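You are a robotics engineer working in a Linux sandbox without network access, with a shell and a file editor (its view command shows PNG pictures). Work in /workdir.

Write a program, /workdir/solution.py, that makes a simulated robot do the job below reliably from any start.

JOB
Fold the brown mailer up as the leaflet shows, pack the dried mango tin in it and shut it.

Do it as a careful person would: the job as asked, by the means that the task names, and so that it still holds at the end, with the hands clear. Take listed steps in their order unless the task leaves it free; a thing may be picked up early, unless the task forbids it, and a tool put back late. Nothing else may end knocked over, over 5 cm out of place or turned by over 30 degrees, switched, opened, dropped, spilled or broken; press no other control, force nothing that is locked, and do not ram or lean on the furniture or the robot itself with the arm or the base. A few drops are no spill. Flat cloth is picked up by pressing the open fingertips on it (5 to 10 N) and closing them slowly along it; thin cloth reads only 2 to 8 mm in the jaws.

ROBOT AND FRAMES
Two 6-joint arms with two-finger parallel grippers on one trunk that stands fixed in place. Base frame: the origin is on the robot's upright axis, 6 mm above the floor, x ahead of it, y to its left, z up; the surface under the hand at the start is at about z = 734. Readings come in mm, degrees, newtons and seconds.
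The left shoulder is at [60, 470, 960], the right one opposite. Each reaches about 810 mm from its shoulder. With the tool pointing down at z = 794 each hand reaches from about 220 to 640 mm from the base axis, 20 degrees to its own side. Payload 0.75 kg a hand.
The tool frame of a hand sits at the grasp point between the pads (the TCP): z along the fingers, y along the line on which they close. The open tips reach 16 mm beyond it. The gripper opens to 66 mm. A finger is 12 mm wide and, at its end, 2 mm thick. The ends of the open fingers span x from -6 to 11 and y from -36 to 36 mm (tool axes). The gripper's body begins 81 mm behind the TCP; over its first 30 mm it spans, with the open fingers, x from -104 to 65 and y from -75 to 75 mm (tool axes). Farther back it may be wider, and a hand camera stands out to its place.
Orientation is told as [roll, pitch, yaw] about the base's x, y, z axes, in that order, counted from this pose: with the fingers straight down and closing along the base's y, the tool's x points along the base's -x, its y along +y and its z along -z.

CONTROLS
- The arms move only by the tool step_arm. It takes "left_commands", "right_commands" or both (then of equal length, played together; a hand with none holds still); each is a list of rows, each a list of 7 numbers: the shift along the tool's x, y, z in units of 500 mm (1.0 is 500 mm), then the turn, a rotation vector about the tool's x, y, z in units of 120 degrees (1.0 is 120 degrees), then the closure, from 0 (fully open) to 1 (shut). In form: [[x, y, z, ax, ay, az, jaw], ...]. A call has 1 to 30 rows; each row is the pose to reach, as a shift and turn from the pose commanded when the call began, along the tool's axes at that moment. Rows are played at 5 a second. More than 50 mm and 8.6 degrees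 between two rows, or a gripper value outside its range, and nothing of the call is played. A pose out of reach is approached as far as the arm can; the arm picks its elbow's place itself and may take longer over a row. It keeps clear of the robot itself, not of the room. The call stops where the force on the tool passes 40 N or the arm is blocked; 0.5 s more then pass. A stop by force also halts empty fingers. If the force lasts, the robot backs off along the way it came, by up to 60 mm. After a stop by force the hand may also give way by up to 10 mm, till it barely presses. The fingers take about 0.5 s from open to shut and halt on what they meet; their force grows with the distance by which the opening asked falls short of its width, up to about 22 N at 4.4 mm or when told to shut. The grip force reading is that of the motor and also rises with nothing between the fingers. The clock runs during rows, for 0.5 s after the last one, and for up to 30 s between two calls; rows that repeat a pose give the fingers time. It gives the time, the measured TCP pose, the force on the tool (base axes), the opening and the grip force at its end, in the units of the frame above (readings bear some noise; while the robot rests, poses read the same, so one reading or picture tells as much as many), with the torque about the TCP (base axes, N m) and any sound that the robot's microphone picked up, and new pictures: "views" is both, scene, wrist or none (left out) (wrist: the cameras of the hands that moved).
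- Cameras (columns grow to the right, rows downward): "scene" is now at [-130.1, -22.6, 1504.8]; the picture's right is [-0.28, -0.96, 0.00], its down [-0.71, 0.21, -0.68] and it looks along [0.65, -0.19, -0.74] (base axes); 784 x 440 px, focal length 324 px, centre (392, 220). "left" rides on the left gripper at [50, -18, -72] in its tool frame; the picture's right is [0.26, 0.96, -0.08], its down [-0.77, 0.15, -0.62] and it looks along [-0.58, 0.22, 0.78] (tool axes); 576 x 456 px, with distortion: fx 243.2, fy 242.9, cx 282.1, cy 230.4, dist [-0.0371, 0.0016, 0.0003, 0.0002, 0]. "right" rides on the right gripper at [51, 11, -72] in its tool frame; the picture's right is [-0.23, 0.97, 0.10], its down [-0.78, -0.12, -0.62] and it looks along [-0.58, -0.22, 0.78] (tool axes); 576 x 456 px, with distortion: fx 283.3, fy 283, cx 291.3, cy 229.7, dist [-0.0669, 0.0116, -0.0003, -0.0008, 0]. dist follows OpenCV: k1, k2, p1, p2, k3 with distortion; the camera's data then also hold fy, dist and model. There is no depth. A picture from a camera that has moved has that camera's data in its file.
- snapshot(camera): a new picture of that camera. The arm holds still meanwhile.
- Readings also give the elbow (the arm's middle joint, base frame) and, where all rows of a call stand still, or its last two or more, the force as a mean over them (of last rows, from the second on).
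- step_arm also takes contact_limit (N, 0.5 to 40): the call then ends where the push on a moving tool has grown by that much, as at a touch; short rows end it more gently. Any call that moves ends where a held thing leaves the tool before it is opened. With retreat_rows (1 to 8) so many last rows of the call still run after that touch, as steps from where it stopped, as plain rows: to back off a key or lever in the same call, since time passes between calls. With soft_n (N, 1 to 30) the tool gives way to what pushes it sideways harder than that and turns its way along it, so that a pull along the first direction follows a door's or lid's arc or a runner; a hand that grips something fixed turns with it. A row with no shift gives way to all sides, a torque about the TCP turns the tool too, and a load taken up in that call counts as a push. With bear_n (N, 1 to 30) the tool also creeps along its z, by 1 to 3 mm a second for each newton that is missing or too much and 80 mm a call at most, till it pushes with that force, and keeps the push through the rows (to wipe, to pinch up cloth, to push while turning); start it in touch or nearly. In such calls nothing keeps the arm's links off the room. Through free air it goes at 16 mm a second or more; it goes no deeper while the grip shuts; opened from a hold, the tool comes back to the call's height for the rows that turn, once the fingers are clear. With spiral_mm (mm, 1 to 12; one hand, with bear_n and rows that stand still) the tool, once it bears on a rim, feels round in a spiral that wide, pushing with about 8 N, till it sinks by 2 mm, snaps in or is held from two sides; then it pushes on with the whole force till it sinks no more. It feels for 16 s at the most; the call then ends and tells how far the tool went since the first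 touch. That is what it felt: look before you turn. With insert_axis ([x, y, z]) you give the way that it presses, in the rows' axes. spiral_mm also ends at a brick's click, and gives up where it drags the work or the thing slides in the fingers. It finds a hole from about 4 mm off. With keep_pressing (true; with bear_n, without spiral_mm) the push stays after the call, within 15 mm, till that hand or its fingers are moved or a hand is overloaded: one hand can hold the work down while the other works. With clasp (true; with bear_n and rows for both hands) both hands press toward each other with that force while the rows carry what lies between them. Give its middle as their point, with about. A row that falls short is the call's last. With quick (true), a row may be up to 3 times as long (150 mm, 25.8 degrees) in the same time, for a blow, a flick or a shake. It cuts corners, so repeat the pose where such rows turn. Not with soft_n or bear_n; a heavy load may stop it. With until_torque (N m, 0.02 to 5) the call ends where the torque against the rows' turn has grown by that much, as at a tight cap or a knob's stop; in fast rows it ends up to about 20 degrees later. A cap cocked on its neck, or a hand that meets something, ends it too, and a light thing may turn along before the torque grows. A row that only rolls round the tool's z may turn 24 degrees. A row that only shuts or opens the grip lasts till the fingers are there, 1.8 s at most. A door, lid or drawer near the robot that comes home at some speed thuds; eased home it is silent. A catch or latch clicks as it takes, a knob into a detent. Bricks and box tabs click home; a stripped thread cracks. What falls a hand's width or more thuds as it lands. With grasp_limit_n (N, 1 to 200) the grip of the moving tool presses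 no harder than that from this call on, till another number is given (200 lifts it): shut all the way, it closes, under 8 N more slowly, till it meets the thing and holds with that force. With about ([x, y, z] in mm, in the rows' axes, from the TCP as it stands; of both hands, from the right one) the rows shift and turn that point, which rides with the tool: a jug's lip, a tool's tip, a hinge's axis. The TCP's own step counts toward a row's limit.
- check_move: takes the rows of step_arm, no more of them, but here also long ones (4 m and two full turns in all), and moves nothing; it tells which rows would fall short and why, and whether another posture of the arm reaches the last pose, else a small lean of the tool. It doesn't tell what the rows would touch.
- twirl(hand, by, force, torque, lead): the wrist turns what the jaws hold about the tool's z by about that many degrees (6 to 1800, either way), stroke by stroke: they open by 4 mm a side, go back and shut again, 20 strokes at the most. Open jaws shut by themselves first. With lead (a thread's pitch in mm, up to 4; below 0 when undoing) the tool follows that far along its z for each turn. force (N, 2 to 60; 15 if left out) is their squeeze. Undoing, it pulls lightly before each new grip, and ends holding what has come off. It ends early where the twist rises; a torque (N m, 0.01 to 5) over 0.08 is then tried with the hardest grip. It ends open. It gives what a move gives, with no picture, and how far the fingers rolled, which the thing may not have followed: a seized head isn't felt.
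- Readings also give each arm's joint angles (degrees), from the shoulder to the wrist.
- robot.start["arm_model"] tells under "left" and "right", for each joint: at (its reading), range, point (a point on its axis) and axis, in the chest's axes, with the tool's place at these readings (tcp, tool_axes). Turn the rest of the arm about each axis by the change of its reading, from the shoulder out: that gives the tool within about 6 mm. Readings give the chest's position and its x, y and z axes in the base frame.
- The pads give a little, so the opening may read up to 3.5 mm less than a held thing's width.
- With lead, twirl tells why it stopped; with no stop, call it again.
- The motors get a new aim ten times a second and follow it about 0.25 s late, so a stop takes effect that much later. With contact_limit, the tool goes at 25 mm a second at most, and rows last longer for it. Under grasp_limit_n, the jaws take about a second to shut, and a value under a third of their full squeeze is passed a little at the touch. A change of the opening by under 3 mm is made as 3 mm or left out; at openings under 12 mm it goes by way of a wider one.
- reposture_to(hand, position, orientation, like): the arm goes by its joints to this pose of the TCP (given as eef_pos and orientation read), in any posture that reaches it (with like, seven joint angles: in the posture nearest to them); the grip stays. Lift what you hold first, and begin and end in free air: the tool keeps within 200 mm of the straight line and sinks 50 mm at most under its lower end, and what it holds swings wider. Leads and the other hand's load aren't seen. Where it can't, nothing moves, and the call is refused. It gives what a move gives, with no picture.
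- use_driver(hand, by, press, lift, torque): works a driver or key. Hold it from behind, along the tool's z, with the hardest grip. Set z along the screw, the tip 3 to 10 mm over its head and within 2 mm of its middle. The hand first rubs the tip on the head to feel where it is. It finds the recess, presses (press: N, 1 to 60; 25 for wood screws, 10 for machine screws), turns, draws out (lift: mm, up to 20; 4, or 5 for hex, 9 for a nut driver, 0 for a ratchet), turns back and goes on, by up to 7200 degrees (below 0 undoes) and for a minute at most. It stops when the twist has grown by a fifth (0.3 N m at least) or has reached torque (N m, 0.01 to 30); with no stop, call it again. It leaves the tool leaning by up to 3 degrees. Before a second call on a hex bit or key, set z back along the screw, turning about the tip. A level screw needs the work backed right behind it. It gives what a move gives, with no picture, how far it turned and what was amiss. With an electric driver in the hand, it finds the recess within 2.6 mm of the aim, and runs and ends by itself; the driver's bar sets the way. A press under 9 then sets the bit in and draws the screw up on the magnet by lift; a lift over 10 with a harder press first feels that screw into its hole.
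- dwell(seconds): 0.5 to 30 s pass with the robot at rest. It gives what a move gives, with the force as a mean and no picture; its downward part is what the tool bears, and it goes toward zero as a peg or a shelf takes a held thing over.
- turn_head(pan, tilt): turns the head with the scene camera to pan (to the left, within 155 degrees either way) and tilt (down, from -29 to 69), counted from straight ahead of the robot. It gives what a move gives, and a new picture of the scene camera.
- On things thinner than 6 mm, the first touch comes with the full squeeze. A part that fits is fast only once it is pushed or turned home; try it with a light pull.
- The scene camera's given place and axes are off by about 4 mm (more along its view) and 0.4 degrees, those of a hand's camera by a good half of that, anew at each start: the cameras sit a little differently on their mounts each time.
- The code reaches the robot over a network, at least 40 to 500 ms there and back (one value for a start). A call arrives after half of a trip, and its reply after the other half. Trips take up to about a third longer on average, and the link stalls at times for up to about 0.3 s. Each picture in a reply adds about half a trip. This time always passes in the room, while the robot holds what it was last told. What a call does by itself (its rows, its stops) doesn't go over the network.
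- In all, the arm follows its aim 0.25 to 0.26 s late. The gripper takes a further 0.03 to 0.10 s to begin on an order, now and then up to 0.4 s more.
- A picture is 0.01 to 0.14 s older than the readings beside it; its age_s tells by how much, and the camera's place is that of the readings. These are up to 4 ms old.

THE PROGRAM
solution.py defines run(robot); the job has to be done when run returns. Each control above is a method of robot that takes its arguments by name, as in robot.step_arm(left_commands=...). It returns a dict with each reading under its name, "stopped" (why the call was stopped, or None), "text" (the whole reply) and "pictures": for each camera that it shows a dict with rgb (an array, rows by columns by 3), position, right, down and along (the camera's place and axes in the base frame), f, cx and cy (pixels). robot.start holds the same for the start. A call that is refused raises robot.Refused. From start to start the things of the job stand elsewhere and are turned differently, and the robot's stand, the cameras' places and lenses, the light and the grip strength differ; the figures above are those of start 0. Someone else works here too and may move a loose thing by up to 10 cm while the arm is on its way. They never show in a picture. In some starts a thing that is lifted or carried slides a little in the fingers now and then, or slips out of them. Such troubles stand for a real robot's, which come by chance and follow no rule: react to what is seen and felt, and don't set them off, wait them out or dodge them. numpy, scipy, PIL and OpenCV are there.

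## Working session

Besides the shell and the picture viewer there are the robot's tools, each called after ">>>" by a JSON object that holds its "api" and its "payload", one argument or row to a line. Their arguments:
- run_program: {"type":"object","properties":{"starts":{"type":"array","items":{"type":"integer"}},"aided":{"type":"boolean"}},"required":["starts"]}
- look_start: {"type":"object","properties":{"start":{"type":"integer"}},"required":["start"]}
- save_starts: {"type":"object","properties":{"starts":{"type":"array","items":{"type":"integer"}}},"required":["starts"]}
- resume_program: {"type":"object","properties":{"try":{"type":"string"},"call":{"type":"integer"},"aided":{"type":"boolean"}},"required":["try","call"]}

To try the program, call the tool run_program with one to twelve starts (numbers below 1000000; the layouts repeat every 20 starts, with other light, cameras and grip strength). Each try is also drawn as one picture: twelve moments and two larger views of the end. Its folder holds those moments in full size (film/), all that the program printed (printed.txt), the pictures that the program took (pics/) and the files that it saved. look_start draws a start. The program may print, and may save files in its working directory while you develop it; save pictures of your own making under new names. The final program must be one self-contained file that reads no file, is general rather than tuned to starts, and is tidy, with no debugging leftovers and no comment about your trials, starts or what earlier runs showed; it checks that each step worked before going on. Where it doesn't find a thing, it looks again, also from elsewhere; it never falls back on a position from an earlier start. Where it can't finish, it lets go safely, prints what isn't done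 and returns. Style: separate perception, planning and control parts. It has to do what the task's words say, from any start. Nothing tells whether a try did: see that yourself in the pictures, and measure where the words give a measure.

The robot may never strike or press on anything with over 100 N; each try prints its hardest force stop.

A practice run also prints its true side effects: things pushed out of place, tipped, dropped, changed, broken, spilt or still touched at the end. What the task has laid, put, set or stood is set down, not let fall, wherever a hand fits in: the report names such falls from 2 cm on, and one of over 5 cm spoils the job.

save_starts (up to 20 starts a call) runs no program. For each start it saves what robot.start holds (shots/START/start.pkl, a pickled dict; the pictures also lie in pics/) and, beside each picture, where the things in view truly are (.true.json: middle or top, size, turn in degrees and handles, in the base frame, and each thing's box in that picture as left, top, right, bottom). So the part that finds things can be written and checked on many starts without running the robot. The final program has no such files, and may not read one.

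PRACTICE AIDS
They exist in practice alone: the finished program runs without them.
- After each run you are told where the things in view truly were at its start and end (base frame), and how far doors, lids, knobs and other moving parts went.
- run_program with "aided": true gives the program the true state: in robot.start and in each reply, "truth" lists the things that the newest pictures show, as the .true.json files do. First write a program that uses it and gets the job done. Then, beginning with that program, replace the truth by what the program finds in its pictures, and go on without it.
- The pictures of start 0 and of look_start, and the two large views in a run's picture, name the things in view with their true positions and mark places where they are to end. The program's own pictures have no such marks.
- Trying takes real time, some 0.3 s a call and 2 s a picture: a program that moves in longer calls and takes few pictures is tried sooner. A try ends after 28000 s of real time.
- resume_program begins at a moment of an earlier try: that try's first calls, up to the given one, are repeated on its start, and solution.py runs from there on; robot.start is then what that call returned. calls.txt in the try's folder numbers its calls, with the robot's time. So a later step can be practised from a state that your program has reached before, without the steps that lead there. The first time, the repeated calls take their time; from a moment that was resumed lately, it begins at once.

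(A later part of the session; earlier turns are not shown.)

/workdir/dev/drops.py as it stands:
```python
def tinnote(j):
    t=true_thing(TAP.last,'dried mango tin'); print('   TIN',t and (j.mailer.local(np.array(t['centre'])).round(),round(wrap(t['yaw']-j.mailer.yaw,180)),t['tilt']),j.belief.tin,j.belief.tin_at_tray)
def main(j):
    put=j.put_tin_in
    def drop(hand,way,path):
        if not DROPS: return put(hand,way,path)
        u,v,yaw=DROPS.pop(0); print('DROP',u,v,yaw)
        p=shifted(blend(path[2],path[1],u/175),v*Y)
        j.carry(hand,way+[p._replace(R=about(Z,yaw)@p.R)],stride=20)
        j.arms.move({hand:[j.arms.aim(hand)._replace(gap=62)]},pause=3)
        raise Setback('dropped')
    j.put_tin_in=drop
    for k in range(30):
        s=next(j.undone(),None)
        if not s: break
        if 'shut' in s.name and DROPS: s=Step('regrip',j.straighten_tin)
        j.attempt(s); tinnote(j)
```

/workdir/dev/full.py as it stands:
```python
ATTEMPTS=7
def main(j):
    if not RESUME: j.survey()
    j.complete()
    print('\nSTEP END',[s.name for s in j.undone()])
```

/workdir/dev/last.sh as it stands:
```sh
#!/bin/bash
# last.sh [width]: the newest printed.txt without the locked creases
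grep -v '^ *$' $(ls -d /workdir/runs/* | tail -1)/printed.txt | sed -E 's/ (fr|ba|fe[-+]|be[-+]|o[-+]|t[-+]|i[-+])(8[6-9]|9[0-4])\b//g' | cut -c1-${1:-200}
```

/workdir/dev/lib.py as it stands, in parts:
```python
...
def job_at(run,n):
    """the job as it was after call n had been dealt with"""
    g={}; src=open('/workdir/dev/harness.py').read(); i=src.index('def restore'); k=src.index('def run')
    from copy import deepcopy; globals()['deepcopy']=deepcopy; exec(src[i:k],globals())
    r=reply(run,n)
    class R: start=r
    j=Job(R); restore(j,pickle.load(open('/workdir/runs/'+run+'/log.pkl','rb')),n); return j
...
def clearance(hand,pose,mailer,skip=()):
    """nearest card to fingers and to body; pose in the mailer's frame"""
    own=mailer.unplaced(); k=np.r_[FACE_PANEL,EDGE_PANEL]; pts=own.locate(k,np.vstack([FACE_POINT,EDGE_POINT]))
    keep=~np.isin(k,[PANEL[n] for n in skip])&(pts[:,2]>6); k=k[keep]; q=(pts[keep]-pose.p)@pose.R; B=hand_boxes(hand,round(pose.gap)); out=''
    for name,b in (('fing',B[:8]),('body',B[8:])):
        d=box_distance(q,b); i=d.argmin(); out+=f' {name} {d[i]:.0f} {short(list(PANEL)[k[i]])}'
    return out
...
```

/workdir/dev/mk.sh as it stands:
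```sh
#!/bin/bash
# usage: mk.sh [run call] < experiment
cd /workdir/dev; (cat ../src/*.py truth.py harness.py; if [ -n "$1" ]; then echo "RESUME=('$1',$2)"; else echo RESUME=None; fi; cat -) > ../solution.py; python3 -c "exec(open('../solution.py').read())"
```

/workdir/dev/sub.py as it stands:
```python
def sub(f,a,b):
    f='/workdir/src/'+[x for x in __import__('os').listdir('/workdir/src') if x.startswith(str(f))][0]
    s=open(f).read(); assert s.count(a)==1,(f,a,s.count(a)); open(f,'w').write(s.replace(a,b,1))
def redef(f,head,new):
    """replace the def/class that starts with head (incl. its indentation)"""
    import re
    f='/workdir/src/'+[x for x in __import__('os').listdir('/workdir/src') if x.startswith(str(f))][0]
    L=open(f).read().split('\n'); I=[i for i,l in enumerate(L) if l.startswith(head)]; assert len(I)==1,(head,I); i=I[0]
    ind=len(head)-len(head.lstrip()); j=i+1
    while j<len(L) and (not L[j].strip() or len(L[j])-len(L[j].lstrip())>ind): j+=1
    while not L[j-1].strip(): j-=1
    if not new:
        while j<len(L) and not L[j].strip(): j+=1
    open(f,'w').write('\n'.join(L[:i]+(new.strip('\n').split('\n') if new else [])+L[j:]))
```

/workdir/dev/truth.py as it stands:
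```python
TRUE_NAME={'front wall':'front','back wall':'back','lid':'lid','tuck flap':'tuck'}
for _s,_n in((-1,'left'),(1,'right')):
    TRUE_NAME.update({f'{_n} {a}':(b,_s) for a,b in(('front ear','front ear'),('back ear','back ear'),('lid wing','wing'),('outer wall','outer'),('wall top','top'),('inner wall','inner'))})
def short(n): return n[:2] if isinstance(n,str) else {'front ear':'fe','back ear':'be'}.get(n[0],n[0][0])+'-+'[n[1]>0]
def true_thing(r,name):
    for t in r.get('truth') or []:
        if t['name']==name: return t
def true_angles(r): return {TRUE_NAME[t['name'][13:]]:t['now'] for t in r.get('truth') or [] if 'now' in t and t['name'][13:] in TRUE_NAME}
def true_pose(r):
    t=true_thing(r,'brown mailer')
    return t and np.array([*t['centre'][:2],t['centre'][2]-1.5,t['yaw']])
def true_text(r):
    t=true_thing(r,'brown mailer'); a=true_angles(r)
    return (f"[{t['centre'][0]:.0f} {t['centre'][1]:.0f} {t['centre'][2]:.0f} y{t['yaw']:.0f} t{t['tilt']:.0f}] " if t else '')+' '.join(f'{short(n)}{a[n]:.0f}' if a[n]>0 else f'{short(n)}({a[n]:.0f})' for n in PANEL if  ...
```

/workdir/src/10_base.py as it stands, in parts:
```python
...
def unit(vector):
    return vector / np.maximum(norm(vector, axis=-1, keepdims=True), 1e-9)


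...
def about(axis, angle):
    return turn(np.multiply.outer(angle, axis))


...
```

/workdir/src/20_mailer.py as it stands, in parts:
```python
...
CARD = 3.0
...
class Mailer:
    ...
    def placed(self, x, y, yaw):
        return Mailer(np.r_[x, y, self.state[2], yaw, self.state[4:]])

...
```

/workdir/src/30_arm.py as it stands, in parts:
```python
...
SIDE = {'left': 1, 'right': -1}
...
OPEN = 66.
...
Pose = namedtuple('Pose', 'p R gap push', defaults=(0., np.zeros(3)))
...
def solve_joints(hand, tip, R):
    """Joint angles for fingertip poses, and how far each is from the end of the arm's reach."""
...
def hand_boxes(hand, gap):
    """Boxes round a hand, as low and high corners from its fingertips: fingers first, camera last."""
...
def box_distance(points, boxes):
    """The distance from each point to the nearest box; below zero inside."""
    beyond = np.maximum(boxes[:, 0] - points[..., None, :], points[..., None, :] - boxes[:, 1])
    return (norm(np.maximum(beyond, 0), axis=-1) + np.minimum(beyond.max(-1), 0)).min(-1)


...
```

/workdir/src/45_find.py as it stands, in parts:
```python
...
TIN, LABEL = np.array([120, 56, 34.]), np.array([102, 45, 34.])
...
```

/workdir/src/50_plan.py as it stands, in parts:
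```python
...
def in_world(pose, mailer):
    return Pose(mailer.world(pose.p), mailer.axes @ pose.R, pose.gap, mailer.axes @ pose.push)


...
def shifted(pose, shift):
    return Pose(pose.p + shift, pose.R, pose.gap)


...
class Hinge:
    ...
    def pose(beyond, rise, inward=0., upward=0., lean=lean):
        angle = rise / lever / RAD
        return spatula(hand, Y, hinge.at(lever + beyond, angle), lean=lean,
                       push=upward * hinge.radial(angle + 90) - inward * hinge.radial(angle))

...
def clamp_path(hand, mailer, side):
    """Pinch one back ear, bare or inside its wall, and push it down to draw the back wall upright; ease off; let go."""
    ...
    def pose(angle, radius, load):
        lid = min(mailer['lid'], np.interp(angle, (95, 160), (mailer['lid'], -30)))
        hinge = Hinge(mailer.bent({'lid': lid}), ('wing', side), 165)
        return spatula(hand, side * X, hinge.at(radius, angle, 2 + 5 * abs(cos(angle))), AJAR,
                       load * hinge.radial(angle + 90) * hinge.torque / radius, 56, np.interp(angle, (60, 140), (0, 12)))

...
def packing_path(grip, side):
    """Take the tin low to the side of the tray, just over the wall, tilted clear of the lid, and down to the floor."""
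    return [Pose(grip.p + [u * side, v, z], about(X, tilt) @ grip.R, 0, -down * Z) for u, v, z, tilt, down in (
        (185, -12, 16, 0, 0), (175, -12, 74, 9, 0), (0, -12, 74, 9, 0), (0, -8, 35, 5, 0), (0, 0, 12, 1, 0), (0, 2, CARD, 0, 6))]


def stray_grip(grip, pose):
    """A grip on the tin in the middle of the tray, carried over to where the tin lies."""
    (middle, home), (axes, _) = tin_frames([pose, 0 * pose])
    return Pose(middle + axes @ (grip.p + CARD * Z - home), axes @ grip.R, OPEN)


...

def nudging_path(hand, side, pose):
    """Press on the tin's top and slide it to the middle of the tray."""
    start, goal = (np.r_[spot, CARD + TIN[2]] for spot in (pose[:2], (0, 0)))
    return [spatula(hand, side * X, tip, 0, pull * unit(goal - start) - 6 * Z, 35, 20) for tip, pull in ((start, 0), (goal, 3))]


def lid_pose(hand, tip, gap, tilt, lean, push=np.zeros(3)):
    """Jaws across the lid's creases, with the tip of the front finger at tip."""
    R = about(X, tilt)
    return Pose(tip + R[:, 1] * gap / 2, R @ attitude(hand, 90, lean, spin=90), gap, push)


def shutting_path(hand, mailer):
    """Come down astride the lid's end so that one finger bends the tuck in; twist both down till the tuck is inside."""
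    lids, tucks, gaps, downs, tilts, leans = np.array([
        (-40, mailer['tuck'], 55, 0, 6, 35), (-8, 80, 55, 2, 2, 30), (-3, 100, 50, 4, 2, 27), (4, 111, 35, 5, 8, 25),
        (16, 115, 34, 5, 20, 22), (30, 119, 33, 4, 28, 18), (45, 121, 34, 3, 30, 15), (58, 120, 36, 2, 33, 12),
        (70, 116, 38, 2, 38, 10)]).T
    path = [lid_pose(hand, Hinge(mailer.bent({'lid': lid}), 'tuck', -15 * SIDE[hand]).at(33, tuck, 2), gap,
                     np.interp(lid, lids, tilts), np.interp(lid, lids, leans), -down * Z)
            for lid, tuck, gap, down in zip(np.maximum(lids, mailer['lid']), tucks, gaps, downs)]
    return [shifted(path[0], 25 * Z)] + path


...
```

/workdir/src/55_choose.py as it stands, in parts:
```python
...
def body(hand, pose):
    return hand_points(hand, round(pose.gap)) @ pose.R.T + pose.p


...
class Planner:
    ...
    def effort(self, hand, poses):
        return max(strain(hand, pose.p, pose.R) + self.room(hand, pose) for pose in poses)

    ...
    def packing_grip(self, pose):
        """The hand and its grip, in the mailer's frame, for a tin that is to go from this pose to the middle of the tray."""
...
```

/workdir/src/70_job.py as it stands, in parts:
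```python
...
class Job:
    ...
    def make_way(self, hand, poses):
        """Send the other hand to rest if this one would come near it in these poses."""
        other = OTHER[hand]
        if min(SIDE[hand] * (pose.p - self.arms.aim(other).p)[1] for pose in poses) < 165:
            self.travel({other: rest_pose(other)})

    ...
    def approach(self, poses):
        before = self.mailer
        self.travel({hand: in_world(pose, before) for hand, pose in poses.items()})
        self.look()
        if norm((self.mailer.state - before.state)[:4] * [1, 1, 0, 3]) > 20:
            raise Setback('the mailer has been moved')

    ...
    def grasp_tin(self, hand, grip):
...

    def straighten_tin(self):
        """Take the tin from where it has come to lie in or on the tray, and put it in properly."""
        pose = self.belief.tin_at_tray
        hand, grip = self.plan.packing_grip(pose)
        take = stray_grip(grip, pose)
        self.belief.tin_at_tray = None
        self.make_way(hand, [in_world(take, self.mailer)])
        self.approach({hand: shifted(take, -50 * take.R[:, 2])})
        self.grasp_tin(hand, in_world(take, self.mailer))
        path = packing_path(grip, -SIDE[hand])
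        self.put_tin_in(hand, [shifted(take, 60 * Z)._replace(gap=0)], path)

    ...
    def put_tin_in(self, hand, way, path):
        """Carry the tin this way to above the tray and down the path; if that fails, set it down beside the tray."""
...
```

```bash
cd /workdir && cat > /tmp/a.py <<'E'
exec(open('/workdir/dev/lib.py').read())
j=job_at('107_start57',282); m=j.mailer
for x in (340,390,450):
  m=m.placed(x,0,-90)
  c=clamp_path('right',m,1)[2]; B=body('right',c)
  for tilt,lean in ((5,20),(5,30),(5,40),(15,30),(15,40),(10,45)):
    p=lid_pose('left',np.array([-5,-2,37.]),0,tilt,lean); w=in_world(p,m)
    print(x,tilt,lean,round(j.plan.effort('left',[w,shifted(w,45*Z)])),solve_joints('left',w.p,w.R)[0].round(),clearance('left',p,m),box_distance((B-p.p)@p.R,hand_boxes('left',0)).min().round())
print(clearance('right',c,m))
E
python3 /tmp/a.py
```

```text
340 5 20 0 [ 57.  37.  89.  12.  35. -43.]  fing 26 w- body 7 li -3.0
340 5 30 0 [ 54.  35.  97.  34.  25. -65.]  fing 14 w- body -3 w- 16.0
340 5 40 0 [  51.   34.  103.   72.   22. -105.]  fing 12 w- body -15 w- 27.0
340 15 30 25 [ 58.  33. 102.  21.  13. -55.]  fing 23 fr body -3 w- 16.0
340 15 40 32 [  54.   33.  108.   97.   12. -134.]  fing 18 t- body -13 w- 26.0
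340 10 45 0 [  51.   34.  108.  102.   21. -137.]  fing 14 i- body -17 w- 32.0
390 5 20 0 [ 52.  42.  79.  13.  41. -48.]  fing 26 w- body 7 li -3.0
390 5 30 0 [ 49.  39.  88.  32.  30. -67.]  fing 14 w- body -3 w- 16.0
390 5 40 0 [ 46.  39.  94.  62.  27. -98.]  fing 12 w- body -15 w- 27.0
390 15 30 0 [ 52.  37.  94.  25.  18. -63.]  fing 23 fr body -3 w- 16.0
390 15 40 3 [  49.   37.  100.   77.   16. -117.]  fing 18 t- body -13 w- 26.0
390 10 45 0 [  46.   38.   99.   86.   24. -124.]  fing 14 i- body -17 w- 32.0
450 5 20 0 [ 47.  49.  65.  13.  49. -51.]  fing 26 w- body 7 li -3.0
450 5 30 0 [ 44.  46.  74.  30.  38. -67.]  fing 14 w- body -3 w- 16.0
450 5 40 0 [ 41.  45.  81.  53.  33. -90.]  fing 12 w- body -15 w- 27.0
450 15 30 0 [ 47.  43.  82.  25.  25. -67.]  fing 23 fr body -3 w- 16.0
450 15 40 0 [  44.   43.   88.   61.   22. -104.]  fing 18 t- body -13 w- 26.0
450 10 45 0 [  41.   44.   87.   70.   29. -111.]  fing 14 i- body -17 w- 32.0
 fing -4 t+ body 0 w+
```

```bash
cd /workdir && cat > /tmp/e.py <<'E'
exec(open('/workdir/dev/sub.py').read())
redef(50,'def nudging_path','')
sub(50,'''def shutting_path(''','''def nudging_path(hand, pose):
    """Press on the tin's top and slide it to the middle of the tray."""
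    start, goal = (np.r_[spot, CARD + TIN[2]] for spot in (pose[:2], (0, 0)))
    return [lid_pose(hand, tip, 0, 10, 28, pull * unit(goal - start) - 6 * Z) for tip, pull in ((start, 0), (goal, 3))]


def shutting_path(''')
sub(70,'nudging_path(hand, side, pose)','nudging_path(hand, pose)')
E
python3 /tmp/e.py; sed -i 's/for k in range(30)/for k in range(12)/' dev/drops.py; (echo "DROPS=[(15,-6,0),(-15,-4,0),(0,8,18)]"; cat dev/drops.py) | dev/mk.sh 102_start57 252
```

```text
(no output)
```

>>> {"api": "resume_program", "payload": {
  "try": "102_start57",
  "call": 252,
  "aided": true
}}

```text
start 57: the program ran to its end; ended at 1013 s after 108 calls; force stops 0; side effects: mango tin was dropped, not set down; dried mango tin was let fall 5 cm into its place; picture: runs/108_start57/film.png
truly, at the start (base frame, mm): brown mailer middle [270.0, 326.0, 750.0], turned -120.0 degrees; dried mango tin middle [240.0, -68.0, 765.0], turned -34.0 degrees; brown mailer inside top [273.0, 324.0, 751.0], turned -120.0 degrees; brown mailer left front ear middle [255.0, 464.0, 750.0], turned to -0.0 degrees (shut 90.0, open 0.0); brown mailer front wall middle [198.0, 367.0, 750.0], turned to 0.0 degrees (shut 90.0, open 0.0); brown mailer left outer wall middle [328.0, 428.0, 750.0], turned to -0.0 degrees (shut 90.0, open 0.0); brown mailer left wall top middle [343.0, 454.0, 750.0], turned to 0.0 degrees (shut 90.0, open 0.0); brown mailer left inner wall middle [358.0, 479.0, 750.0], turned to 0.0 degrees (shut 90.0, open 0.0); brown mailer left back ear middle [396.0, 382.0, 750.0], turned to 0.0 degrees (shut 90.0, open 0.0); brown mailer back wall middle [342.0, 284.0, 750.0], turned to -0.0 degrees (shut 90.0, open 0.0); brown mailer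 right outer wall middle [211.0, 224.0, 750.0], turned to -0.0 degrees (shut 90.0, open 0.0); oregano jar middle [160.0, -742.0, 782.0], turned -96.0 degrees; brown mailer right wall top middle [196.0, 198.0, 750.0], turned to 0.0 degrees (shut 90.0, open 0.0); brown mailer right inner wall middle [181.0, 173.0, 750.0], turned to 0.0 degrees (shut 90.0, open 0.0); brown mailer right back ear middle [284.0, 188.0, 750.0], turned to 0.0 degrees (shut 90.0, open 0.0); brown mailer left lid wing middle [462.0, 328.0, 750.0], turned to 0.0 degrees (shut 90.0, open 0.0)
truly, at the end (base frame, mm): brown mailer middle [401.0, -1.0, 750.0], turned -86.0 degrees; dried mango tin middle [425.0, 16.0, 768.0], turned -87.0 degrees; brown mailer inside top [405.0, -1.0, 751.0], turned -86.0 degrees; brown mailer left lid wing middle [445.0, 85.0, 862.0], turned to 82.0 degrees (shut 90.0, open 0.0); brown mailer right lid wing middle [457.0, -77.0, 862.0], turned to 89.5 degrees (shut 90.0, open 0.0); brown mailer right wall top middle [408.0, -89.0, 803.0], turned to 91.8 degrees (shut 90.0, open 0.0); brown mailer left wall top middle [395.0, 86.0, 803.0], turned to 90.5 degrees (shut 90.0, open 0.0); brown mailer right front ear middle [376.0, -91.0, 775.0], turned to 89.5 degrees (shut 90.0, open 0.0); brown mailer right outer wall middle [408.0, -92.0, 777.0], turned to 89.5 degrees (shut 90.0, open 0.0); brown mailer right inner wall middle [407.0, -85.0, 777.0], turned to 87.4 degrees (shut 90.0, open 0.0); brown mailer left outer wall middle [394.0, 90.0, 777.0], turned to 89.5 degrees (shut 90.0, open 0.0); brown mailer left inner wall middle [395.0, 83.0, 777.0], turned to 88.8 degrees (shut 90.0, open 0.0); brown mailer left front ear middle [363.0, 84.0, 775.0], turned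 to 89.5 degrees (shut 90.0, open 0.0); brown mailer right back ear middle [440.0, -86.0, 775.0], turned to 89.5 degrees (shut 90.0, open 0.0); brown mailer tuck flap middle [466.0, 4.0, 927.0], turned to 54.9 degrees (shut 90.0, open 0.0); brown mailer lid middle [470.0, 4.0, 857.0], turned to -11.6 degrees (shut 90.0, open 0.0)
truly, parts that move: brown mailer left front ear turns from 90 (shut) to 0 (open) degrees: -0 at the start, -0 to 89.5 on the way, 89.5 at the end; brown mailer front wall turns from 90 (shut) to 0 (open) degrees: 0 at the start, 0 to 89.5 on the way, 89.3 at the end; brown mailer left outer wall turns from 90 (shut) to 0 (open) degrees: -0 at the start, -0 to 89.5 on the way, 89.5 at the end; brown mailer left wall top turns from 90 (shut) to 0 (open) degrees: 0 at the start, 0 to 91.8 on the way, 90.5 at the end; brown mailer left inner wall turns from 90 (shut) to 0 (open) degrees: 0 at the start, 0 to 88.8 on the way, 88.8 at the end; brown mailer left back ear turns from 90 (shut) to 0 (open) degrees: 0 at the start, 0 to 89.5 on the way, 89.5 at the end; brown mailer back wall turns from 90 (shut) to 0 (open) degrees: -0 at the start, -0 to 89.2 on the way, 89.2 at the end; brown mailer right outer wall turns from 90 (shut) to 0 (open) degrees: -0 at the start, -0 to 89.5 on the way, 89.5 at the end
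```

```bash
cd /workdir && dev/last.sh 100 | grep -v "=>"
```

```text
STEP #252 766s pack the tin
DROP 15 -6 0
Trying to pack the tin: dropped.
#263 797s look q0.83 [365 -0 749 y-89] li(-13) tu51 w-83 w+91 | [362 0 750 y-89 t0] tu50 w-82 w+90
   TIN (array([-12., -25.,  21.]), 0, 0) None None
STEP #263 797s find the tin
#266 800s look q0.83 [365 -0 749 y-89] li(-13) tu51 w-83 w+91 | [362 0 750 y-89 t0] tu50 w-82 w+90
   TIN (array([-12., -25.,  21.]), 0, 0) None [-13. -22.   0.   1.]
STEP #266 800s lay the tin straight in the tray
#268 806s look q0.89 [365 -0 749 y-89] li(-13) tu51 w-83 w+91 | [362 0 750 y-89 t0] li(-12) tu50 w+9
#273 825s look q0.83 [367 1 749 y-88] li(-13) tu53 w-83 w+91 | [364 1 750 y-88 t0] tu52 w-82 w+90
   TIN (array([-1., -2., 21.]), 5, 0) None None
STEP #273 825s find the tin
#276 828s look q0.84 [367 1 749 y-88] li(-13) tu53 w-83 w+91 | [364 1 750 y-88 t0] tu52 w-82 w+90
   TIN (array([-1., -2., 21.]), 5, 0) None [-1.  2.  6.  0.]
STEP #276 828s regrip
#279 838s look q0.83 [367 1 749 y-88] li(-13) tu53 w-82 w+91 | [364 1 750 y-88 t0] li(-14) tu52 w-82
DROP -15 -4 0
Trying to regrip: dropped.
#287 859s look q0.83 [375 3 749 y-91] li(-13) tu53 w-82 w+92 | [372 3 750 y-91 t0] tu52 w-82 w+90
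   TIN (array([ 13., -20.,  21.]), 2, 0) None None
STEP #287 859s find the tin
#290 863s look q0.86 [375 3 749 y-91] li(-13) tu53 w-82 w+92 | [372 3 750 y-91 t0] tu52 w-82 w+90
   TIN (array([ 13., -20.,  21.]), 2, 0) None [ 13. -17.   2.  -1.]
STEP #290 863s lay the tin straight in the tray
#292 869s look q0.81 [375 3 749 y-91] li(-13) tu53 w-82 w+92 | [372 3 750 y-91 t0] li(-11) w-82 w+90
#297 887s look q0.85 [377 3 749 y-90] li(-13) tu50 w-82 w+91 | [373 3 750 y-91 t0] tu50 w-82 w+90
   TIN (array([ 2.,  1., 21.]), -1, 0) None None
STEP #297 887s find the tin
#300 890s look q0.85 [376 3 749 y-91] li(-13) tu50 w-82 w+91 | [373 3 750 y-91 t0] tu50 w-82 w+90
   TIN (array([ 2.,  2., 21.]), 0, 0) None [2. 5. 0. 0.]
STEP #300 890s regrip
#302 896s look q0.82 [382 2 749 y-90] li(-13) tu50 w-83 w+91 | [378 2 750 y-90 t0] li(-16) w-82 w+90
DROP 0 8 18
Trying to regrip: dropped.
#309 912s look q0.87 [404 -1 749 y-86] li(-13) tu55 w-83 w+91 | [401 -1 750 y-86 t0] li(-12) tu55 w-
   TIN (array([-15.,  22.,  21.]), -1, 180) None None
STEP #309 912s find the tin
Trying to find the tin: the tin is not to be seen.
#326 946s look q0.82 [404 -0 749 y-86] li(-13) tu56 w-83 w+91 | [401 -1 750 y-86 t0] li(-12) tu55 w-
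   TIN (array([-14.,  22.,  21.]), -1, 180) None None
STEP #326 946s find the tin
Trying to find the tin: the tin is not to be seen.
#343 980s look q0.83 [404 -0 749 y-86] li(-13) tu55 w-82 w+91 | [401 -1 750 y-86 t0] li(-12) tu55 w-
   TIN (array([-14.,  22.,  21.]), -1, 180) None None
STEP #343 980s find the tin
Trying to find the tin: the tin is not to be seen.
#360 1013s look q0.84 [404 -0 749 y-86] li(-13) tu55 w-82 w+91 | [401 -1 750 y-86 t0] li(-12) tu55 w
   TIN (array([-14.,  22.,  21.]), -1, 180) None None
```

```bash
cd /workdir && cat > /tmp/e.py <<'E'
exec(open('/workdir/dev/sub.py').read())
redef(70,'    def straighten_tin','''    def straighten_tin(self):
        """Take the tin from where it has come to lie in or on the tray, and put it in properly."""
        pose, self.belief.tin_at_tray = self.belief.tin_at_tray, None
        hand, grip = self.plan.packing_grip(pose)
        take = stray_grip(grip, pose)
        above = Pose(take.p - 50 * take.R[:, 2], about(X, 9) @ take.R, OPEN)
        self.make_way(hand, [in_world(take, self.mailer)])
        self.approach({hand: above})
        self.grasp_tin(hand, in_world(take, self.mailer))
        self.put_tin_in(hand, [Pose(take.p + 60 * Z, above.R, 0)], packing_path(grip, -SIDE[hand]))
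''')
E
python3 /tmp/e.py; dev/mk.sh < dev/full.py
```

```text
(no output)
```

>>> {"api": "run_program", "payload": {
  "starts": [51,35,37,77,40,41],
  "aided": true
}}

```text
start 51: the program ran to its end; ended at 901 s after 267 calls; force stops 0; side effects: none; picture: runs/109_start51/film.png
truly, at the start (base frame, mm): brown mailer middle [348.0, 87.0, 737.0], turned -25.0 degrees; dried mango tin middle [482.0, -92.0, 752.0], turned -170.0 degrees; brown mailer inside top [349.0, 90.0, 738.0], turned -25.0 degrees; brown mailer right front ear middle [416.0, -34.0, 737.0], turned to -0.0 degrees (shut 90.0, open 0.0); brown mailer front wall middle [313.0, 12.0, 737.0], turned to 0.0 degrees (shut 90.0, open 0.0); brown mailer back wall middle [382.0, 162.0, 737.0], turned to -0.0 degrees (shut 90.0, open 0.0); brown mailer lid middle [416.0, 236.0, 737.0], turned to -0.0 degrees (shut 90.0, open 0.0); brown mailer left back ear middle [280.0, 208.0, 737.0], turned to 0.0 degrees (shut 90.0, open 0.0); brown mailer right back ear middle [484.0, 114.0, 737.0], turned to 0.0 degrees (shut 90.0, open 0.0); brown mailer left lid wing middle [327.0, 278.0, 737.0], turned to 0.0 degrees (shut 90.0, open 0.0); brown mailer right lid wing middle [507.0, 196.0, 737.0], turned to 0.0 degrees (shut 90.0, open 0.0); brown mailer right outer wall middle [455.0, 38.0, 737.0], turned to -0.0 degrees (shut 90.0, open 0.0); brown mailer left outer wall middle [241.0, 136.0, 737.0], turned to -0.0 degrees (shut 90.0, open 0.0); brown mailer right wall top middle [482.0, 25.0, 737.0], turned to 0.0 degrees (shut 90.0, open 0.0); brown mailer tuck flap middle [449.0, 307.0, 737.0], turned to -0.0 degrees (shut 90.0, open 0.0); brown mailer left front ear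 middle [212.0, 59.0, 737.0], turned to -0.0 degrees (shut 90.0, open 0.0)
truly, at the end (base frame, mm): brown mailer right wall top middle [414.0, -93.0, 790.0], turned to 92.6 degrees (shut 90.0, open 0.0); brown mailer left wall top middle [408.0, 83.0, 790.0], turned to 91.4 degrees (shut 90.0, open 0.0); brown mailer right outer wall middle [414.0, -96.0, 764.0], turned to 89.5 degrees (shut 90.0, open 0.0); brown mailer left outer wall middle [408.0, 86.0, 764.0], turned to 89.5 degrees (shut 90.0, open 0.0); brown mailer right lid wing middle [414.0, -85.0, 768.0], turned to 88.8 degrees (shut 90.0, open 0.0); brown mailer left lid wing middle [408.0, 75.0, 768.0], turned to 88.8 degrees (shut 90.0, open 0.0); brown mailer right inner wall middle [414.0, -89.0, 764.0], turned to 86.6 degrees (shut 90.0, open 0.0); brown mailer left inner wall middle [408.0, 79.0, 764.0], turned to 87.8 degrees (shut 90.0, open 0.0); brown mailer lid middle [411.0, -5.0, 788.0], turned to 91.2 degrees (shut 90.0, open 0.0); brown mailer front wall middle [354.0, -7.0, 763.0], turned to 89.2 degrees (shut 90.0, open 0.0); brown mailer tuck flap middle [357.0, -7.0, 762.0], turned to 88.3 degrees (shut 90.0, open 0.0); brown mailer back wall middle [467.0, -3.0, 764.0], turned to 91.2 degrees (shut 90.0, open 0.0); leaflet middle [707.0, 231.0, 868.0], turned -73.0 degrees
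truly, parts that move: brown mailer right front ear turns from 90 (shut) to 0 (open) degrees: -0 at the start, -37.5 to 167.3 on the way, 89.5 at the end; brown mailer front wall turns from 90 (shut) to 0 (open) degrees: 0 at the start, 0 to 151.7 on the way, 89.2 at the end; brown mailer back wall turns from 90 (shut) to 0 (open) degrees: -0 at the start, -0 to 146.1 on the way, 91.2 at the end; brown mailer lid turns from 90 (shut) to 0 (open) degrees: -0 at the start, -34.1 to 91.2 on the way, 91.2 at the end; brown mailer left back ear turns from 90 (shut) to 0 (open) degrees: 0 at the start, -21.7 to 166 on the way, 89.5 at the end; brown mailer right back ear turns from 90 (shut) to 0 (open) degrees: 0 at the start, -21.7 to 166.9 on the way, 89.5 at the end; brown mailer left lid wing turns from 90 (shut) to 0 (open) degrees: 0 at the start, 0 to 164.1 on the way, 88.8 at the end; brown mailer right lid wing turns from 90 (shut) to 0 (open) degrees: 0 at the start, 0 to 164.3 on the way, 88.8 at the end

start 35: the program ran to its end; ended at 827 s after 244 calls; force stops 0; side effects: none; picture: runs/109_start35/film.png
truly, at the start (base frame, mm): brown mailer middle [401.0, 119.0, 749.0], turned -13.0 degrees; dried mango tin middle [452.0, -95.0, 764.0], turned -85.0 degrees; brown mailer inside top [402.0, 123.0, 750.0], turned -13.0 degrees; brown mailer lid middle [439.0, 279.0, 749.0], turned to -0.0 degrees (shut 90.0, open 0.0); brown mailer tuck flap middle [457.0, 355.0, 749.0], turned to -0.0 degrees (shut 90.0, open 0.0); brown mailer right lid wing middle [535.0, 257.0, 749.0], turned to 0.0 degrees (shut 90.0, open 0.0); brown mailer left lid wing middle [343.0, 303.0, 749.0], turned to 0.0 degrees (shut 90.0, open 0.0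); brown mailer back wall middle [420.0, 200.0, 749.0], turned to -0.0 degrees (shut 90.0, open 0.0); brown mailer right back ear middle [529.0, 173.0, 749.0], turned to 0.0 degrees (shut 90.0, open 0.0); brown mailer front wall middle [382.0, 38.0, 749.0], turned to 0.0 degrees (shut 90.0, open 0.0); brown mailer left back ear middle [311.0, 224.0, 749.0], turned to 0.0 degrees (shut 90.0, open 0.0); brown mailer left front ear middle [273.0, 65.0, 749.0], turned to -0.0 degrees (shut 90.0, open 0.0); brown mailer right front ear middle [491.0, 14.0, 749.0], turned to -0.0 degrees (shut 90.0, open 0.0); brown mailer right outer wall middle [515.0, 92.0, 749.0], turned to -0.0 degrees (shut 90.0, open 0.0); brown mailer left outer wall middle [287.0, 146.0, 749.0], turned to -0.0 degrees (shut 90.0, open 0.0); brown mailer right wall top middle [544.0, 85.0, 749.0], turned to 0.0 degrees (shut 90.0, open 0.0)
truly, at the end (base frame, mm): brown mailer left wall top middle [417.0, 84.0, 802.0], turned to 91.6 degrees (shut 90.0, open 0.0); brown mailer right wall top middle [422.0, -91.0, 802.0], turned to 92.8 degrees (shut 90.0, open 0.0); brown mailer left outer wall middle [417.0, 88.0, 775.0], turned to 89.5 degrees (shut 90.0, open 0.0); brown mailer right outer wall middle [423.0, -94.0, 775.0], turned to 89.5 degrees (shut 90.0, open 0.0); brown mailer left lid wing middle [417.0, 77.0, 780.0], turned to 88.8 degrees (shut 90.0, open 0.0); brown mailer right lid wing middle [422.0, -83.0, 780.0], turned to 88.8 degrees (shut 90.0, open 0.0); brown mailer left inner wall middle [417.0, 81.0, 775.0], turned to 87.6 degrees (shut 90.0, open 0.0); brown mailer right inner wall middle [422.0, -87.0, 775.0], turned to 86.4 degrees (shut 90.0, open 0.0); brown mailer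 lid middle [420.0, -3.0, 799.0], turned to 91.0 degrees (shut 90.0, open 0.0); brown mailer front wall middle [363.0, -5.0, 775.0], turned to 89.0 degrees (shut 90.0, open 0.0); brown mailer tuck flap middle [366.0, -5.0, 774.0], turned to 88.5 degrees (shut 90.0, open 0.0); brown mailer back wall middle [476.0, -2.0, 775.0], turned to 91.4 degrees (shut 90.0, open 0.0); leaflet middle [782.0, 225.0, 880.0], turned -114.0 degrees
truly, parts that move: brown mailer lid turns from 90 (shut) to 0 (open) degrees: -0 at the start, -35.9 to 91 on the way, 91 at the end; brown mailer tuck flap turns from 90 (shut) to 0 (open) degrees: -0 at the start, -0 to 130.6 on the way, 88.5 at the end; brown mailer right lid wing turns from 90 (shut) to 0 (open) degrees: 0 at the start, 0 to 164 on the way, 88.8 at the end; brown mailer left lid wing turns from 90 (shut) to 0 (open) degrees: 0 at the start, 0 to 163 on the way, 88.8 at the end; brown mailer back wall turns from 90 (shut) to 0 (open) degrees: -0 at the start, -0.5 to 147.1 on the way, 91.4 at the end; brown mailer right back ear turns from 90 (shut) to 0 (open) degrees: 0 at the start, -24.3 to 165.9 on the way, 89.5 at the end; brown mailer front wall turns from 90 (shut) to 0 (open) degrees: 0 at the start, -0.2 to 151.2 on the way, 89 at the end; brown mailer left back ear turns from 90 (shut) to 0 (open) degrees: 0 at the start, -24.3 to 171.6 on the way, 89.5 at the end

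start 37: the program ran to its end; ended at 231 s after 87 calls; force stops 0; side effects: none; picture: runs/109_start37/film.png
truly, at the start (base frame, mm): brown mailer middle [355.0, 99.0, 731.0], turned -75.0 degrees; dried mango tin middle [602.0, -198.0, 747.0], turned 21.0 degrees; brown mailer inside top [359.0, 100.0, 733.0], turned -75.0 degrees; brown mailer right inner wall middle [401.0, -72.0, 731.0], turned to 0.0 degrees (shut 90.0, open 0.0); brown mailer right front ear middle [305.0, -31.0, 731.0], turned to -0.0 degrees (shut 90.0, open 0.0); brown mailer right wall top middle [393.0, -44.0, 731.0], turned to 0.0 degrees (shut 90.0, open 0.0); brown mailer right outer wall middle [385.0, -15.0, 731.0], turned to -0.0 degrees (shut 90.0, open 0.0); brown mailer left outer wall middle [325.0, 212.0, 731.0], turned to -0.0 degrees (shut 90.0, open 0.0); brown mailer front wall middle [275.0, 77.0, 731.0], turned to 0.0 degrees (shut 90.0, open 0.0); brown mailer left front ear middle [247.0, 186.0, 731.0], turned to -0.0 degrees (shut 90.0, open 0.0); brown mailer left wall top middle [317.0, 241.0, 731.0], turned to 0.0 degrees (shut 90.0, open 0.0); brown mailer back wall middle [436.0, 120.0, 731.0], turned to -0.0 degrees (shut 90.0, open 0.0); brown mailer left back ear middle [405.0, 228.0, 731.0], turned to 0.0 degrees (shut 90.0, open 0.0); brown mailer right back ear middle [463.0, 11.0, 731.0], turned to 0.0 degrees (shut 90.0, open 0.0); brown mailer left inner wall middle [310.0, 269.0, 731.0], turned to 0.0 degrees (shut 90.0, open 0.0); brown mailer lid middle [514.0, 141.0, 731.0], turned to -0.0 degrees (shut 90.0, open 0.0)
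truly, at the end (base frame, mm): brown mailer middle [355.0, 99.0, 731.0], turned -75.0 degrees; dried mango tin middle [606.0, -175.0, 747.0], turned 20.0 degrees; brown mailer inside top [359.0, 100.0, 733.0], turned -75.0 degrees; brown mailer left back ear middle [405.0, 228.0, 731.0], turned to 0.0 degrees (shut 90.0, open 0.0); brown mailer right inner wall middle [401.0, -72.0, 731.0], turned to 0.0 degrees (shut 90.0, open 0.0); brown mailer left inner wall middle [310.0, 269.0, 731.0], turned to 0.0 degrees (shut 90.0, open 0.0); brown mailer left wall top middle [317.0, 241.0, 731.0], turned to 0.0 degrees (shut 90.0, open 0.0); brown mailer right wall top middle [393.0, -44.0, 731.0], turned to 0.0 degrees (shut 90.0, open 0.0); brown mailer left outer wall middle [325.0, 212.0, 731.0], turned to -0.0 degrees (shut 90.0, open 0.0); brown mailer right outer wall middle [385.0, -15.0, 731.0], turned to -0.0 degrees (shut 90.0, open 0.0); brown mailer left lid wing middle [490.0, 237.0, 731.0], turned to 0.0 degrees (shut 90.0, open 0.0); brown mailer right front ear middle [305.0, -31.0, 731.0], turned to -0.0 degrees (shut 90.0, open 0.0); brown mailer right back ear middle [463.0, 11.0, 731.0], turned to 0.0 degrees (shut 90.0, open 0.0); brown mailer left front ear middle [247.0, 186.0, 731.0], turned to -0.0 degrees (shut 90.0, open 0.0); brown mailer back wall middle [436.0, 120.0, 731.0], turned to -0.0 degrees (shut 90.0, open 0.0); brown mailer lid middle [514.0, 141.0, 731.0], turned to -0.0 degrees (shut 90.0, open 0.0)
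truly, parts that move: brown mailer right inner wall turns from 90 (shut) to 0 (open) degrees: 0 at the start, 0 to 0 on the way, 0 at the end; brown mailer right front ear turns from 90 (shut) to 0 (open) degrees: -0 at the start, -0 to -0 on the way, -0 at the end; brown mailer right wall top turns from 90 (shut) to 0 (open) degrees: 0 at the start, 0 to 0 on the way, 0 at the end; brown mailer right outer wall turns from 90 (shut) to 0 (open) degrees: -0 at the start, -0 to -0 on the way, -0 at the end; brown mailer left outer wall turns from 90 (shut) to 0 (open) degrees: -0 at the start, -0 to -0 on the way, -0 at the end; brown mailer front wall turns from 90 (shut) to 0 (open) degrees: 0 at the start, 0 to 0 on the way, 0 at the end; brown mailer left front ear turns from 90 (shut) to 0 (open) degrees: -0 at the start, -0 to -0 on the way, -0 at the end; brown mailer left wall top turns from 90 (shut) to 0 (open) degrees: 0 at the start, 0 to 0 on the way, 0 at the end

start 77: the program ran to its end; ended at 1333 s after 459 calls; force stops 1, the hardest at 44 N; side effects: none; picture: runs/109_start77/film.png
truly, at the start (base frame, mm): brown mailer middle [270.0, 326.0, 741.0], turned -120.0 degrees; dried mango tin middle [235.0, -58.0, 756.0], turned -24.0 degrees; brown mailer inside top [273.0, 324.0, 742.0], turned -120.0 degrees; brown mailer left front ear middle [255.0, 464.0, 741.0], turned to -0.0 degrees (shut 90.0, open 0.0); brown mailer front wall middle [198.0, 367.0, 741.0], turned to 0.0 degrees (shut 90.0, open 0.0); brown mailer left outer wall middle [328.0, 428.0, 741.0], turned to -0.0 degrees (shut 90.0, open 0.0); brown mailer left wall top middle [343.0, 454.0, 741.0], turned to 0.0 degrees (shut 90.0, open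 0.0); brown mailer left inner wall middle [358.0, 479.0, 741.0], turned to 0.0 degrees (shut 90.0, open 0.0); brown mailer left back ear middle [396.0, 382.0, 741.0], turned to 0.0 degrees (shut 90.0, open 0.0); brown mailer back wall middle [342.0, 284.0, 741.0], turned to -0.0 degrees (shut 90.0, open 0.0); brown mailer right outer wall middle [211.0, 224.0, 741.0], turned to -0.0 degrees (shut 90.0, open 0.0); oregano jar middle [160.0, -742.0, 773.0], turned -96.0 degrees; brown mailer right inner wall middle [181.0, 173.0, 741.0], turned to 0.0 degrees (shut 90.0, open 0.0); brown mailer right back ear middle [284.0, 188.0, 741.0], turned to 0.0 degrees (shut 90.0, open 0.0); brown mailer left lid wing middle [462.0, 328.0, 741.0], turned to 0.0 degrees (shut 90.0, open 0.0); brown mailer lid middle [412.0, 244.0, 741.0], turned to -0.0 degrees (shut 90.0, open 0.0)
truly, at the end (base frame, mm): brown mailer middle [392.0, -151.0, 741.0], turned -99.0 degrees; dried mango tin middle [376.0, 117.0, 756.0], turned -91.0 degrees; brown mailer inside top [396.0, -151.0, 742.0], turned -99.0 degrees; brown mailer right lid wing middle [416.0, -239.0, 850.0], turned to 77.4 degrees (shut 90.0, open 0.0); brown mailer right wall top middle [378.0, -237.0, 794.0], turned to 92.6 degrees (shut 90.0, open 0.0); brown mailer tuck flap middle [425.0, -156.0, 913.0], turned to 64.0 degrees (shut 90.0, open 0.0); brown mailer right outer wall middle [378.0, -241.0, 767.0], turned to 89.5 degrees (shut 90.0, open 0.0); brown mailer right inner wall middle [379.0, -234.0, 767.0], turned to 86.6 degrees (shut 90.0, open 0.0); brown mailer lid middle [447.0, -159.0, 849.0], turned to 0.6 degrees (shut 90.0, open 0.0); brown mailer left lid wing middle [440.0, -76.0, 850.0], turned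 to 84.3 degrees (shut 90.0, open 0.0); brown mailer left wall top middle [405.0, -64.0, 794.0], turned to 91.4 degrees (shut 90.0, open 0.0); brown mailer left front ear middle [373.0, -59.0, 766.0], turned to 89.5 degrees (shut 90.0, open 0.0); brown mailer left outer wall middle [405.0, -61.0, 767.0], turned to 89.5 degrees (shut 90.0, open 0.0); brown mailer left inner wall middle [404.0, -68.0, 768.0], turned to 87.8 degrees (shut 90.0, open 0.0); brown mailer left back ear middle [436.0, -69.0, 766.0], turned to 89.5 degrees (shut 90.0, open 0.0); brown mailer front wall middle [336.0, -142.0, 767.0], turned to 90.2 degrees (shut 90.0, open 0.0)
truly, parts that move: brown mailer left front ear turns from 90 (shut) to 0 (open) degrees: -0 at the start, -23.8 to 172 on the way, 89.5 at the end; brown mailer front wall turns from 90 (shut) to 0 (open) degrees: 0 at the start, 0 to 147.4 on the way, 90.2 at the end; brown mailer left outer wall turns from 90 (shut) to 0 (open) degrees: -0 at the start, -0 to 90.5 on the way, 89.5 at the end; brown mailer left wall top turns from 90 (shut) to 0 (open) degrees: 0 at the start, 0 to 94.1 on the way, 91.4 at the end; brown mailer left inner wall turns from 90 (shut) to 0 (open) degrees: 0 at the start, 0 to 106.7 on the way, 87.8 at the end; brown mailer left back ear turns from 90 (shut) to 0 (open) degrees: 0 at the start, -27.2 to 160.8 on the way, 89.5 at the end; brown mailer back wall turns from 90 (shut) to 0 (open) degrees: -0 at the start, -0.6 to 148.3 on the way, 90.1 at the end; brown mailer right outer wall turns from 90 (shut) to 0 (open) degrees: -0 at the start, -0 to 90.5 on the way, 89.5 at the end

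start 40: the program ran to its end; ended at 1019 s after 360 calls; force stops 0; side effects: none; picture: runs/109_start40/film.png
truly, at the start (base frame, mm): brown mailer middle [366.0, 130.0, 745.0], turned 48.0 degrees; dried mango tin middle [428.0, -286.0, 760.0], turned -156.0 degrees; brown mailer inside top [363.0, 133.0, 746.0], turned 48.0 degrees; brown mailer back wall middle [304.0, 185.0, 745.0], turned to -0.0 degrees (shut 90.0, open 0.0); brown mailer left outer wall middle [287.0, 42.0, 745.0], turned to -0.0 degrees (shut 90.0, open 0.0); brown mailer left back ear middle [230.0, 101.0, 745.0], turned to 0.0 degrees (shut 90.0, open 0.0); brown mailer front wall middle [427.0, 75.0, 745.0], turned to 0.0 degrees (shut 90.0, open 0.0); brown mailer left wall top middle [267.0, 20.0, 745.0], turned to 0.0 degrees (shut 90.0, open 0.0); brown mailer lid middle [243.0, 240.0, 745.0], turned to -0.0 degrees (shut 90.0, open 0.0); brown mailer right back ear middle [380.0, 268.0, 745.0], turned to 0.0 degrees (shut 90.0, open 0.0); brown mailer right outer wall middle [444.0, 217.0, 745.0], turned to -0.0 degrees (shut 90.0, open 0.0); brown mailer left inner wall middle [247.0, -2.0, 745.0], turned to 0.0 degrees (shut 90.0, open 0.0); brown mailer left front ear middle [351.0, -8.0, 745.0], turned to -0.0 degrees (shut 90.0, open 0.0); brown mailer left lid wing middle [176.0, 167.0, 745.0], turned to 0.0 degrees (shut 90.0, open 0.0); brown mailer right wall top middle [464.0, 240.0, 745.0], turned to 0.0 degrees (shut 90.0, open 0.0); brown mailer right front ear middle [501.0, 159.0, 745.0], turned to -0.0 degrees (shut 90.0, open 0.0)
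truly, at the end (base frame, mm): brown mailer middle [394.0, 7.0, 745.0], turned -89.0 degrees; dried mango tin middle [506.0, -335.0, 771.0], turned -157.0 degrees; brown mailer inside top [398.0, 7.0, 746.0], turned -89.0 degrees; brown mailer left lid wing middle [446.0, 91.0, 857.0], turned to 82.3 degrees (shut 90.0, open 0.0); brown mailer right lid wing middle [450.0, -72.0, 857.0], turned to 87.6 degrees (shut 90.0, open 0.0); brown mailer right wall top middle [396.0, -81.0, 797.0], turned to 92.9 degrees (shut 90.0, open 0.0); brown mailer left wall top middle [392.0, 95.0, 798.0], turned to 92.0 degrees (shut 90.0, open 0.0); brown mailer right outer wall middle [396.0, -84.0, 771.0], turned to 89.5 degrees (shut 90.0, open 0.0); brown mailer right front ear middle [364.0, -81.0, 770.0], turned to 89.5 degrees (shut 90.0, open 0.0); brown mailer left outer wall middle [392.0, 98.0, 771.0], turned to 89.5 degrees (shut 90.0, open 0.0); brown mailer right inner wall middle [396.0, -77.0, 771.0], turned to 86.3 degrees (shut 90.0, open 0.0); brown mailer left front ear middle [360.0, 94.0, 770.0], turned to 89.5 degrees (shut 90.0, open 0.0); brown mailer left inner wall middle [392.0, 91.0, 771.0], turned to 87.3 degrees (shut 90.0, open 0.0); brown mailer right back ear middle [428.0, -80.0, 770.0], turned to 89.5 degrees (shut 90.0, open 0.0); brown mailer left back ear middle [424.0, 95.0, 770.0], turned to 89.5 degrees (shut 90.0, open 0.0); brown mailer tuck flap middle [468.0, 9.0, 922.0], turned to 50.7 degrees (shut 90.0, open 0.0)
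truly, parts that move: brown mailer back wall turns from 90 (shut) to 0 (open) degrees: -0 at the start, -0 to 147.5 on the way, 89.1 at the end; brown mailer left outer wall turns from 90 (shut) to 0 (open) degrees: -0 at the start, -0 to 90.5 on the way, 89.5 at the end; brown mailer left back ear turns from 90 (shut) to 0 (open) degrees: 0 at the start, -24.6 to 164.8 on the way, 89.5 at the end; brown mailer front wall turns from 90 (shut) to 0 (open) degrees: 0 at the start, 0 to 151.5 on the way, 89.7 at the end; brown mailer left wall top turns from 90 (shut) to 0 (open) degrees: 0 at the start, 0 to 94.1 on the way, 92 at the end; brown mailer lid turns from 90 (shut) to 0 (open) degrees: -0 at the start, -35.1 to 31.4 on the way, -14.9 at the end; brown mailer right back ear turns from 90 (shut) to 0 (open) degrees: 0 at the start, -24.6 to 167.5 on the way, 89.5 at the end; brown mailer right outer wall turns from 90 (shut) to 0 (open) degrees: -0 at the start, -0 to 90.5 on the way, 89.5 at the end

start 41: the program ran to its end; ended at 776 s after 244 calls; force stops 0; side effects: none; picture: runs/109_start41/film.png
truly, at the start (base frame, mm): brown mailer middle [432.0, 305.0, 738.0], turned 150.0 degrees; dried mango tin middle [296.0, -53.0, 753.0], turned -97.0 degrees; brown mailer inside top [430.0, 302.0, 739.0], turned 150.0 degrees; brown mailer tuck flap middle [312.0, 95.0, 738.0], turned to -0.0 degrees (shut 90.0, open 0.0); brown mailer lid middle [351.0, 162.0, 738.0], turned to -0.0 degrees (shut 90.0, open 0.0); brown mailer right wall top middle [304.0, 378.0, 738.0], turned to -0.0 degrees (shut 90.0, open 0.0); brown mailer right outer wall middle [330.0, 363.0, 738.0], turned to -0.0 degrees (shut 90.0, open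 0.0); brown mailer right front ear middle [375.0, 432.0, 738.0], turned to -0.0 degrees (shut 90.0, open 0.0); brown mailer right inner wall middle [278.0, 393.0, 738.0], turned to -0.0 degrees (shut 90.0, open 0.0); brown mailer left lid wing middle [436.0, 112.0, 738.0], turned to 0.0 degrees (shut 90.0, open 0.0); brown mailer right lid wing middle [264.0, 210.0, 738.0], turned to 0.0 degrees (shut 90.0, open 0.0); brown mailer right back ear middle [294.0, 290.0, 738.0], turned to 0.0 degrees (shut 90.0, open 0.0); brown mailer front wall middle [473.0, 377.0, 738.0], turned to 0.0 degrees (shut 90.0, open 0.0); brown mailer back wall middle [391.0, 233.0, 738.0], turned to -0.0 degrees (shut 90.0, open 0.0); brown mailer left back ear middle [489.0, 179.0, 738.0], turned to 0.0 degrees (shut 90.0, open 0.0); brown mailer left front ear middle [570.0, 321.0, 738.0], turned to -0.0 degrees (shut 90.0, open 0.0)
truly, at the end (base frame, mm): brown mailer right wall top middle [398.0, -88.0, 791.0], turned to 92.7 degrees (shut 90.0, open 0.0); brown mailer left wall top middle [382.0, 87.0, 791.0], turned to 91.2 degrees (shut 90.0, open 0.0); brown mailer right outer wall middle [399.0, -91.0, 765.0], turned to 89.5 degrees (shut 90.0, open 0.0); brown mailer right lid wing middle [397.0, -80.0, 769.0], turned to 88.8 degrees (shut 90.0, open 0.0); brown mailer left outer wall middle [382.0, 90.0, 765.0], turned to 89.5 degrees (shut 90.0, open 0.0); brown mailer right inner wall middle [398.0, -84.0, 765.0], turned to 86.5 degrees (shut 90.0, open 0.0); brown mailer left lid wing middle [383.0, 79.0, 769.0], turned to 88.8 degrees (shut 90.0, open 0.0); brown mailer left inner wall middle [383.0, 83.0, 765.0], turned to 88.0 degrees (shut 90.0, open 0.0); brown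 mailer lid middle [391.0, 0.0, 789.0], turned to 91.0 degrees (shut 90.0, open 0.0); brown mailer front wall middle [334.0, -6.0, 764.0], turned to 89.0 degrees (shut 90.0, open 0.0); brown mailer tuck flap middle [337.0, -5.0, 763.0], turned to 88.5 degrees (shut 90.0, open 0.0); brown mailer back wall middle [446.0, 5.0, 765.0], turned to 91.4 degrees (shut 90.0, open 0.0); leaflet middle [730.0, 63.0, 869.0], turned -116.0 degrees
truly, parts that move: brown mailer tuck flap turns from 90 (shut) to 0 (open) degrees: -0 at the start, -0 to 136.1 on the way, 88.5 at the end; brown mailer lid turns from 90 (shut) to 0 (open) degrees: -0 at the start, -39.1 to 91 on the way, 91 at the end; brown mailer right wall top turns from 90 (shut) to 0 (open) degrees: -0 at the start, -0 to 94.1 on the way, 92.7 at the end; brown mailer right outer wall turns from 90 (shut) to 0 (open) degrees: -0 at the start, -0 to 90.5 on the way, 89.5 at the end; brown mailer right front ear turns from 90 (shut) to 0 (open) degrees: -0 at the start, -23.7 to 172 on the way, 89.5 at the end; brown mailer right inner wall turns from 90 (shut) to 0 (open) degrees: -0 at the start, -0 to 109.7 on the way, 86.5 at the end; brown mailer left lid wing turns from 90 (shut) to 0 (open) degrees: 0 at the start, 0 to 162.2 on the way, 88.8 at the end; brown mailer right lid wing turns from 90 (shut) to 0 (open) degrees: 0 at the start, 0 to 166.5 on the way, 88.8 at the end
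```

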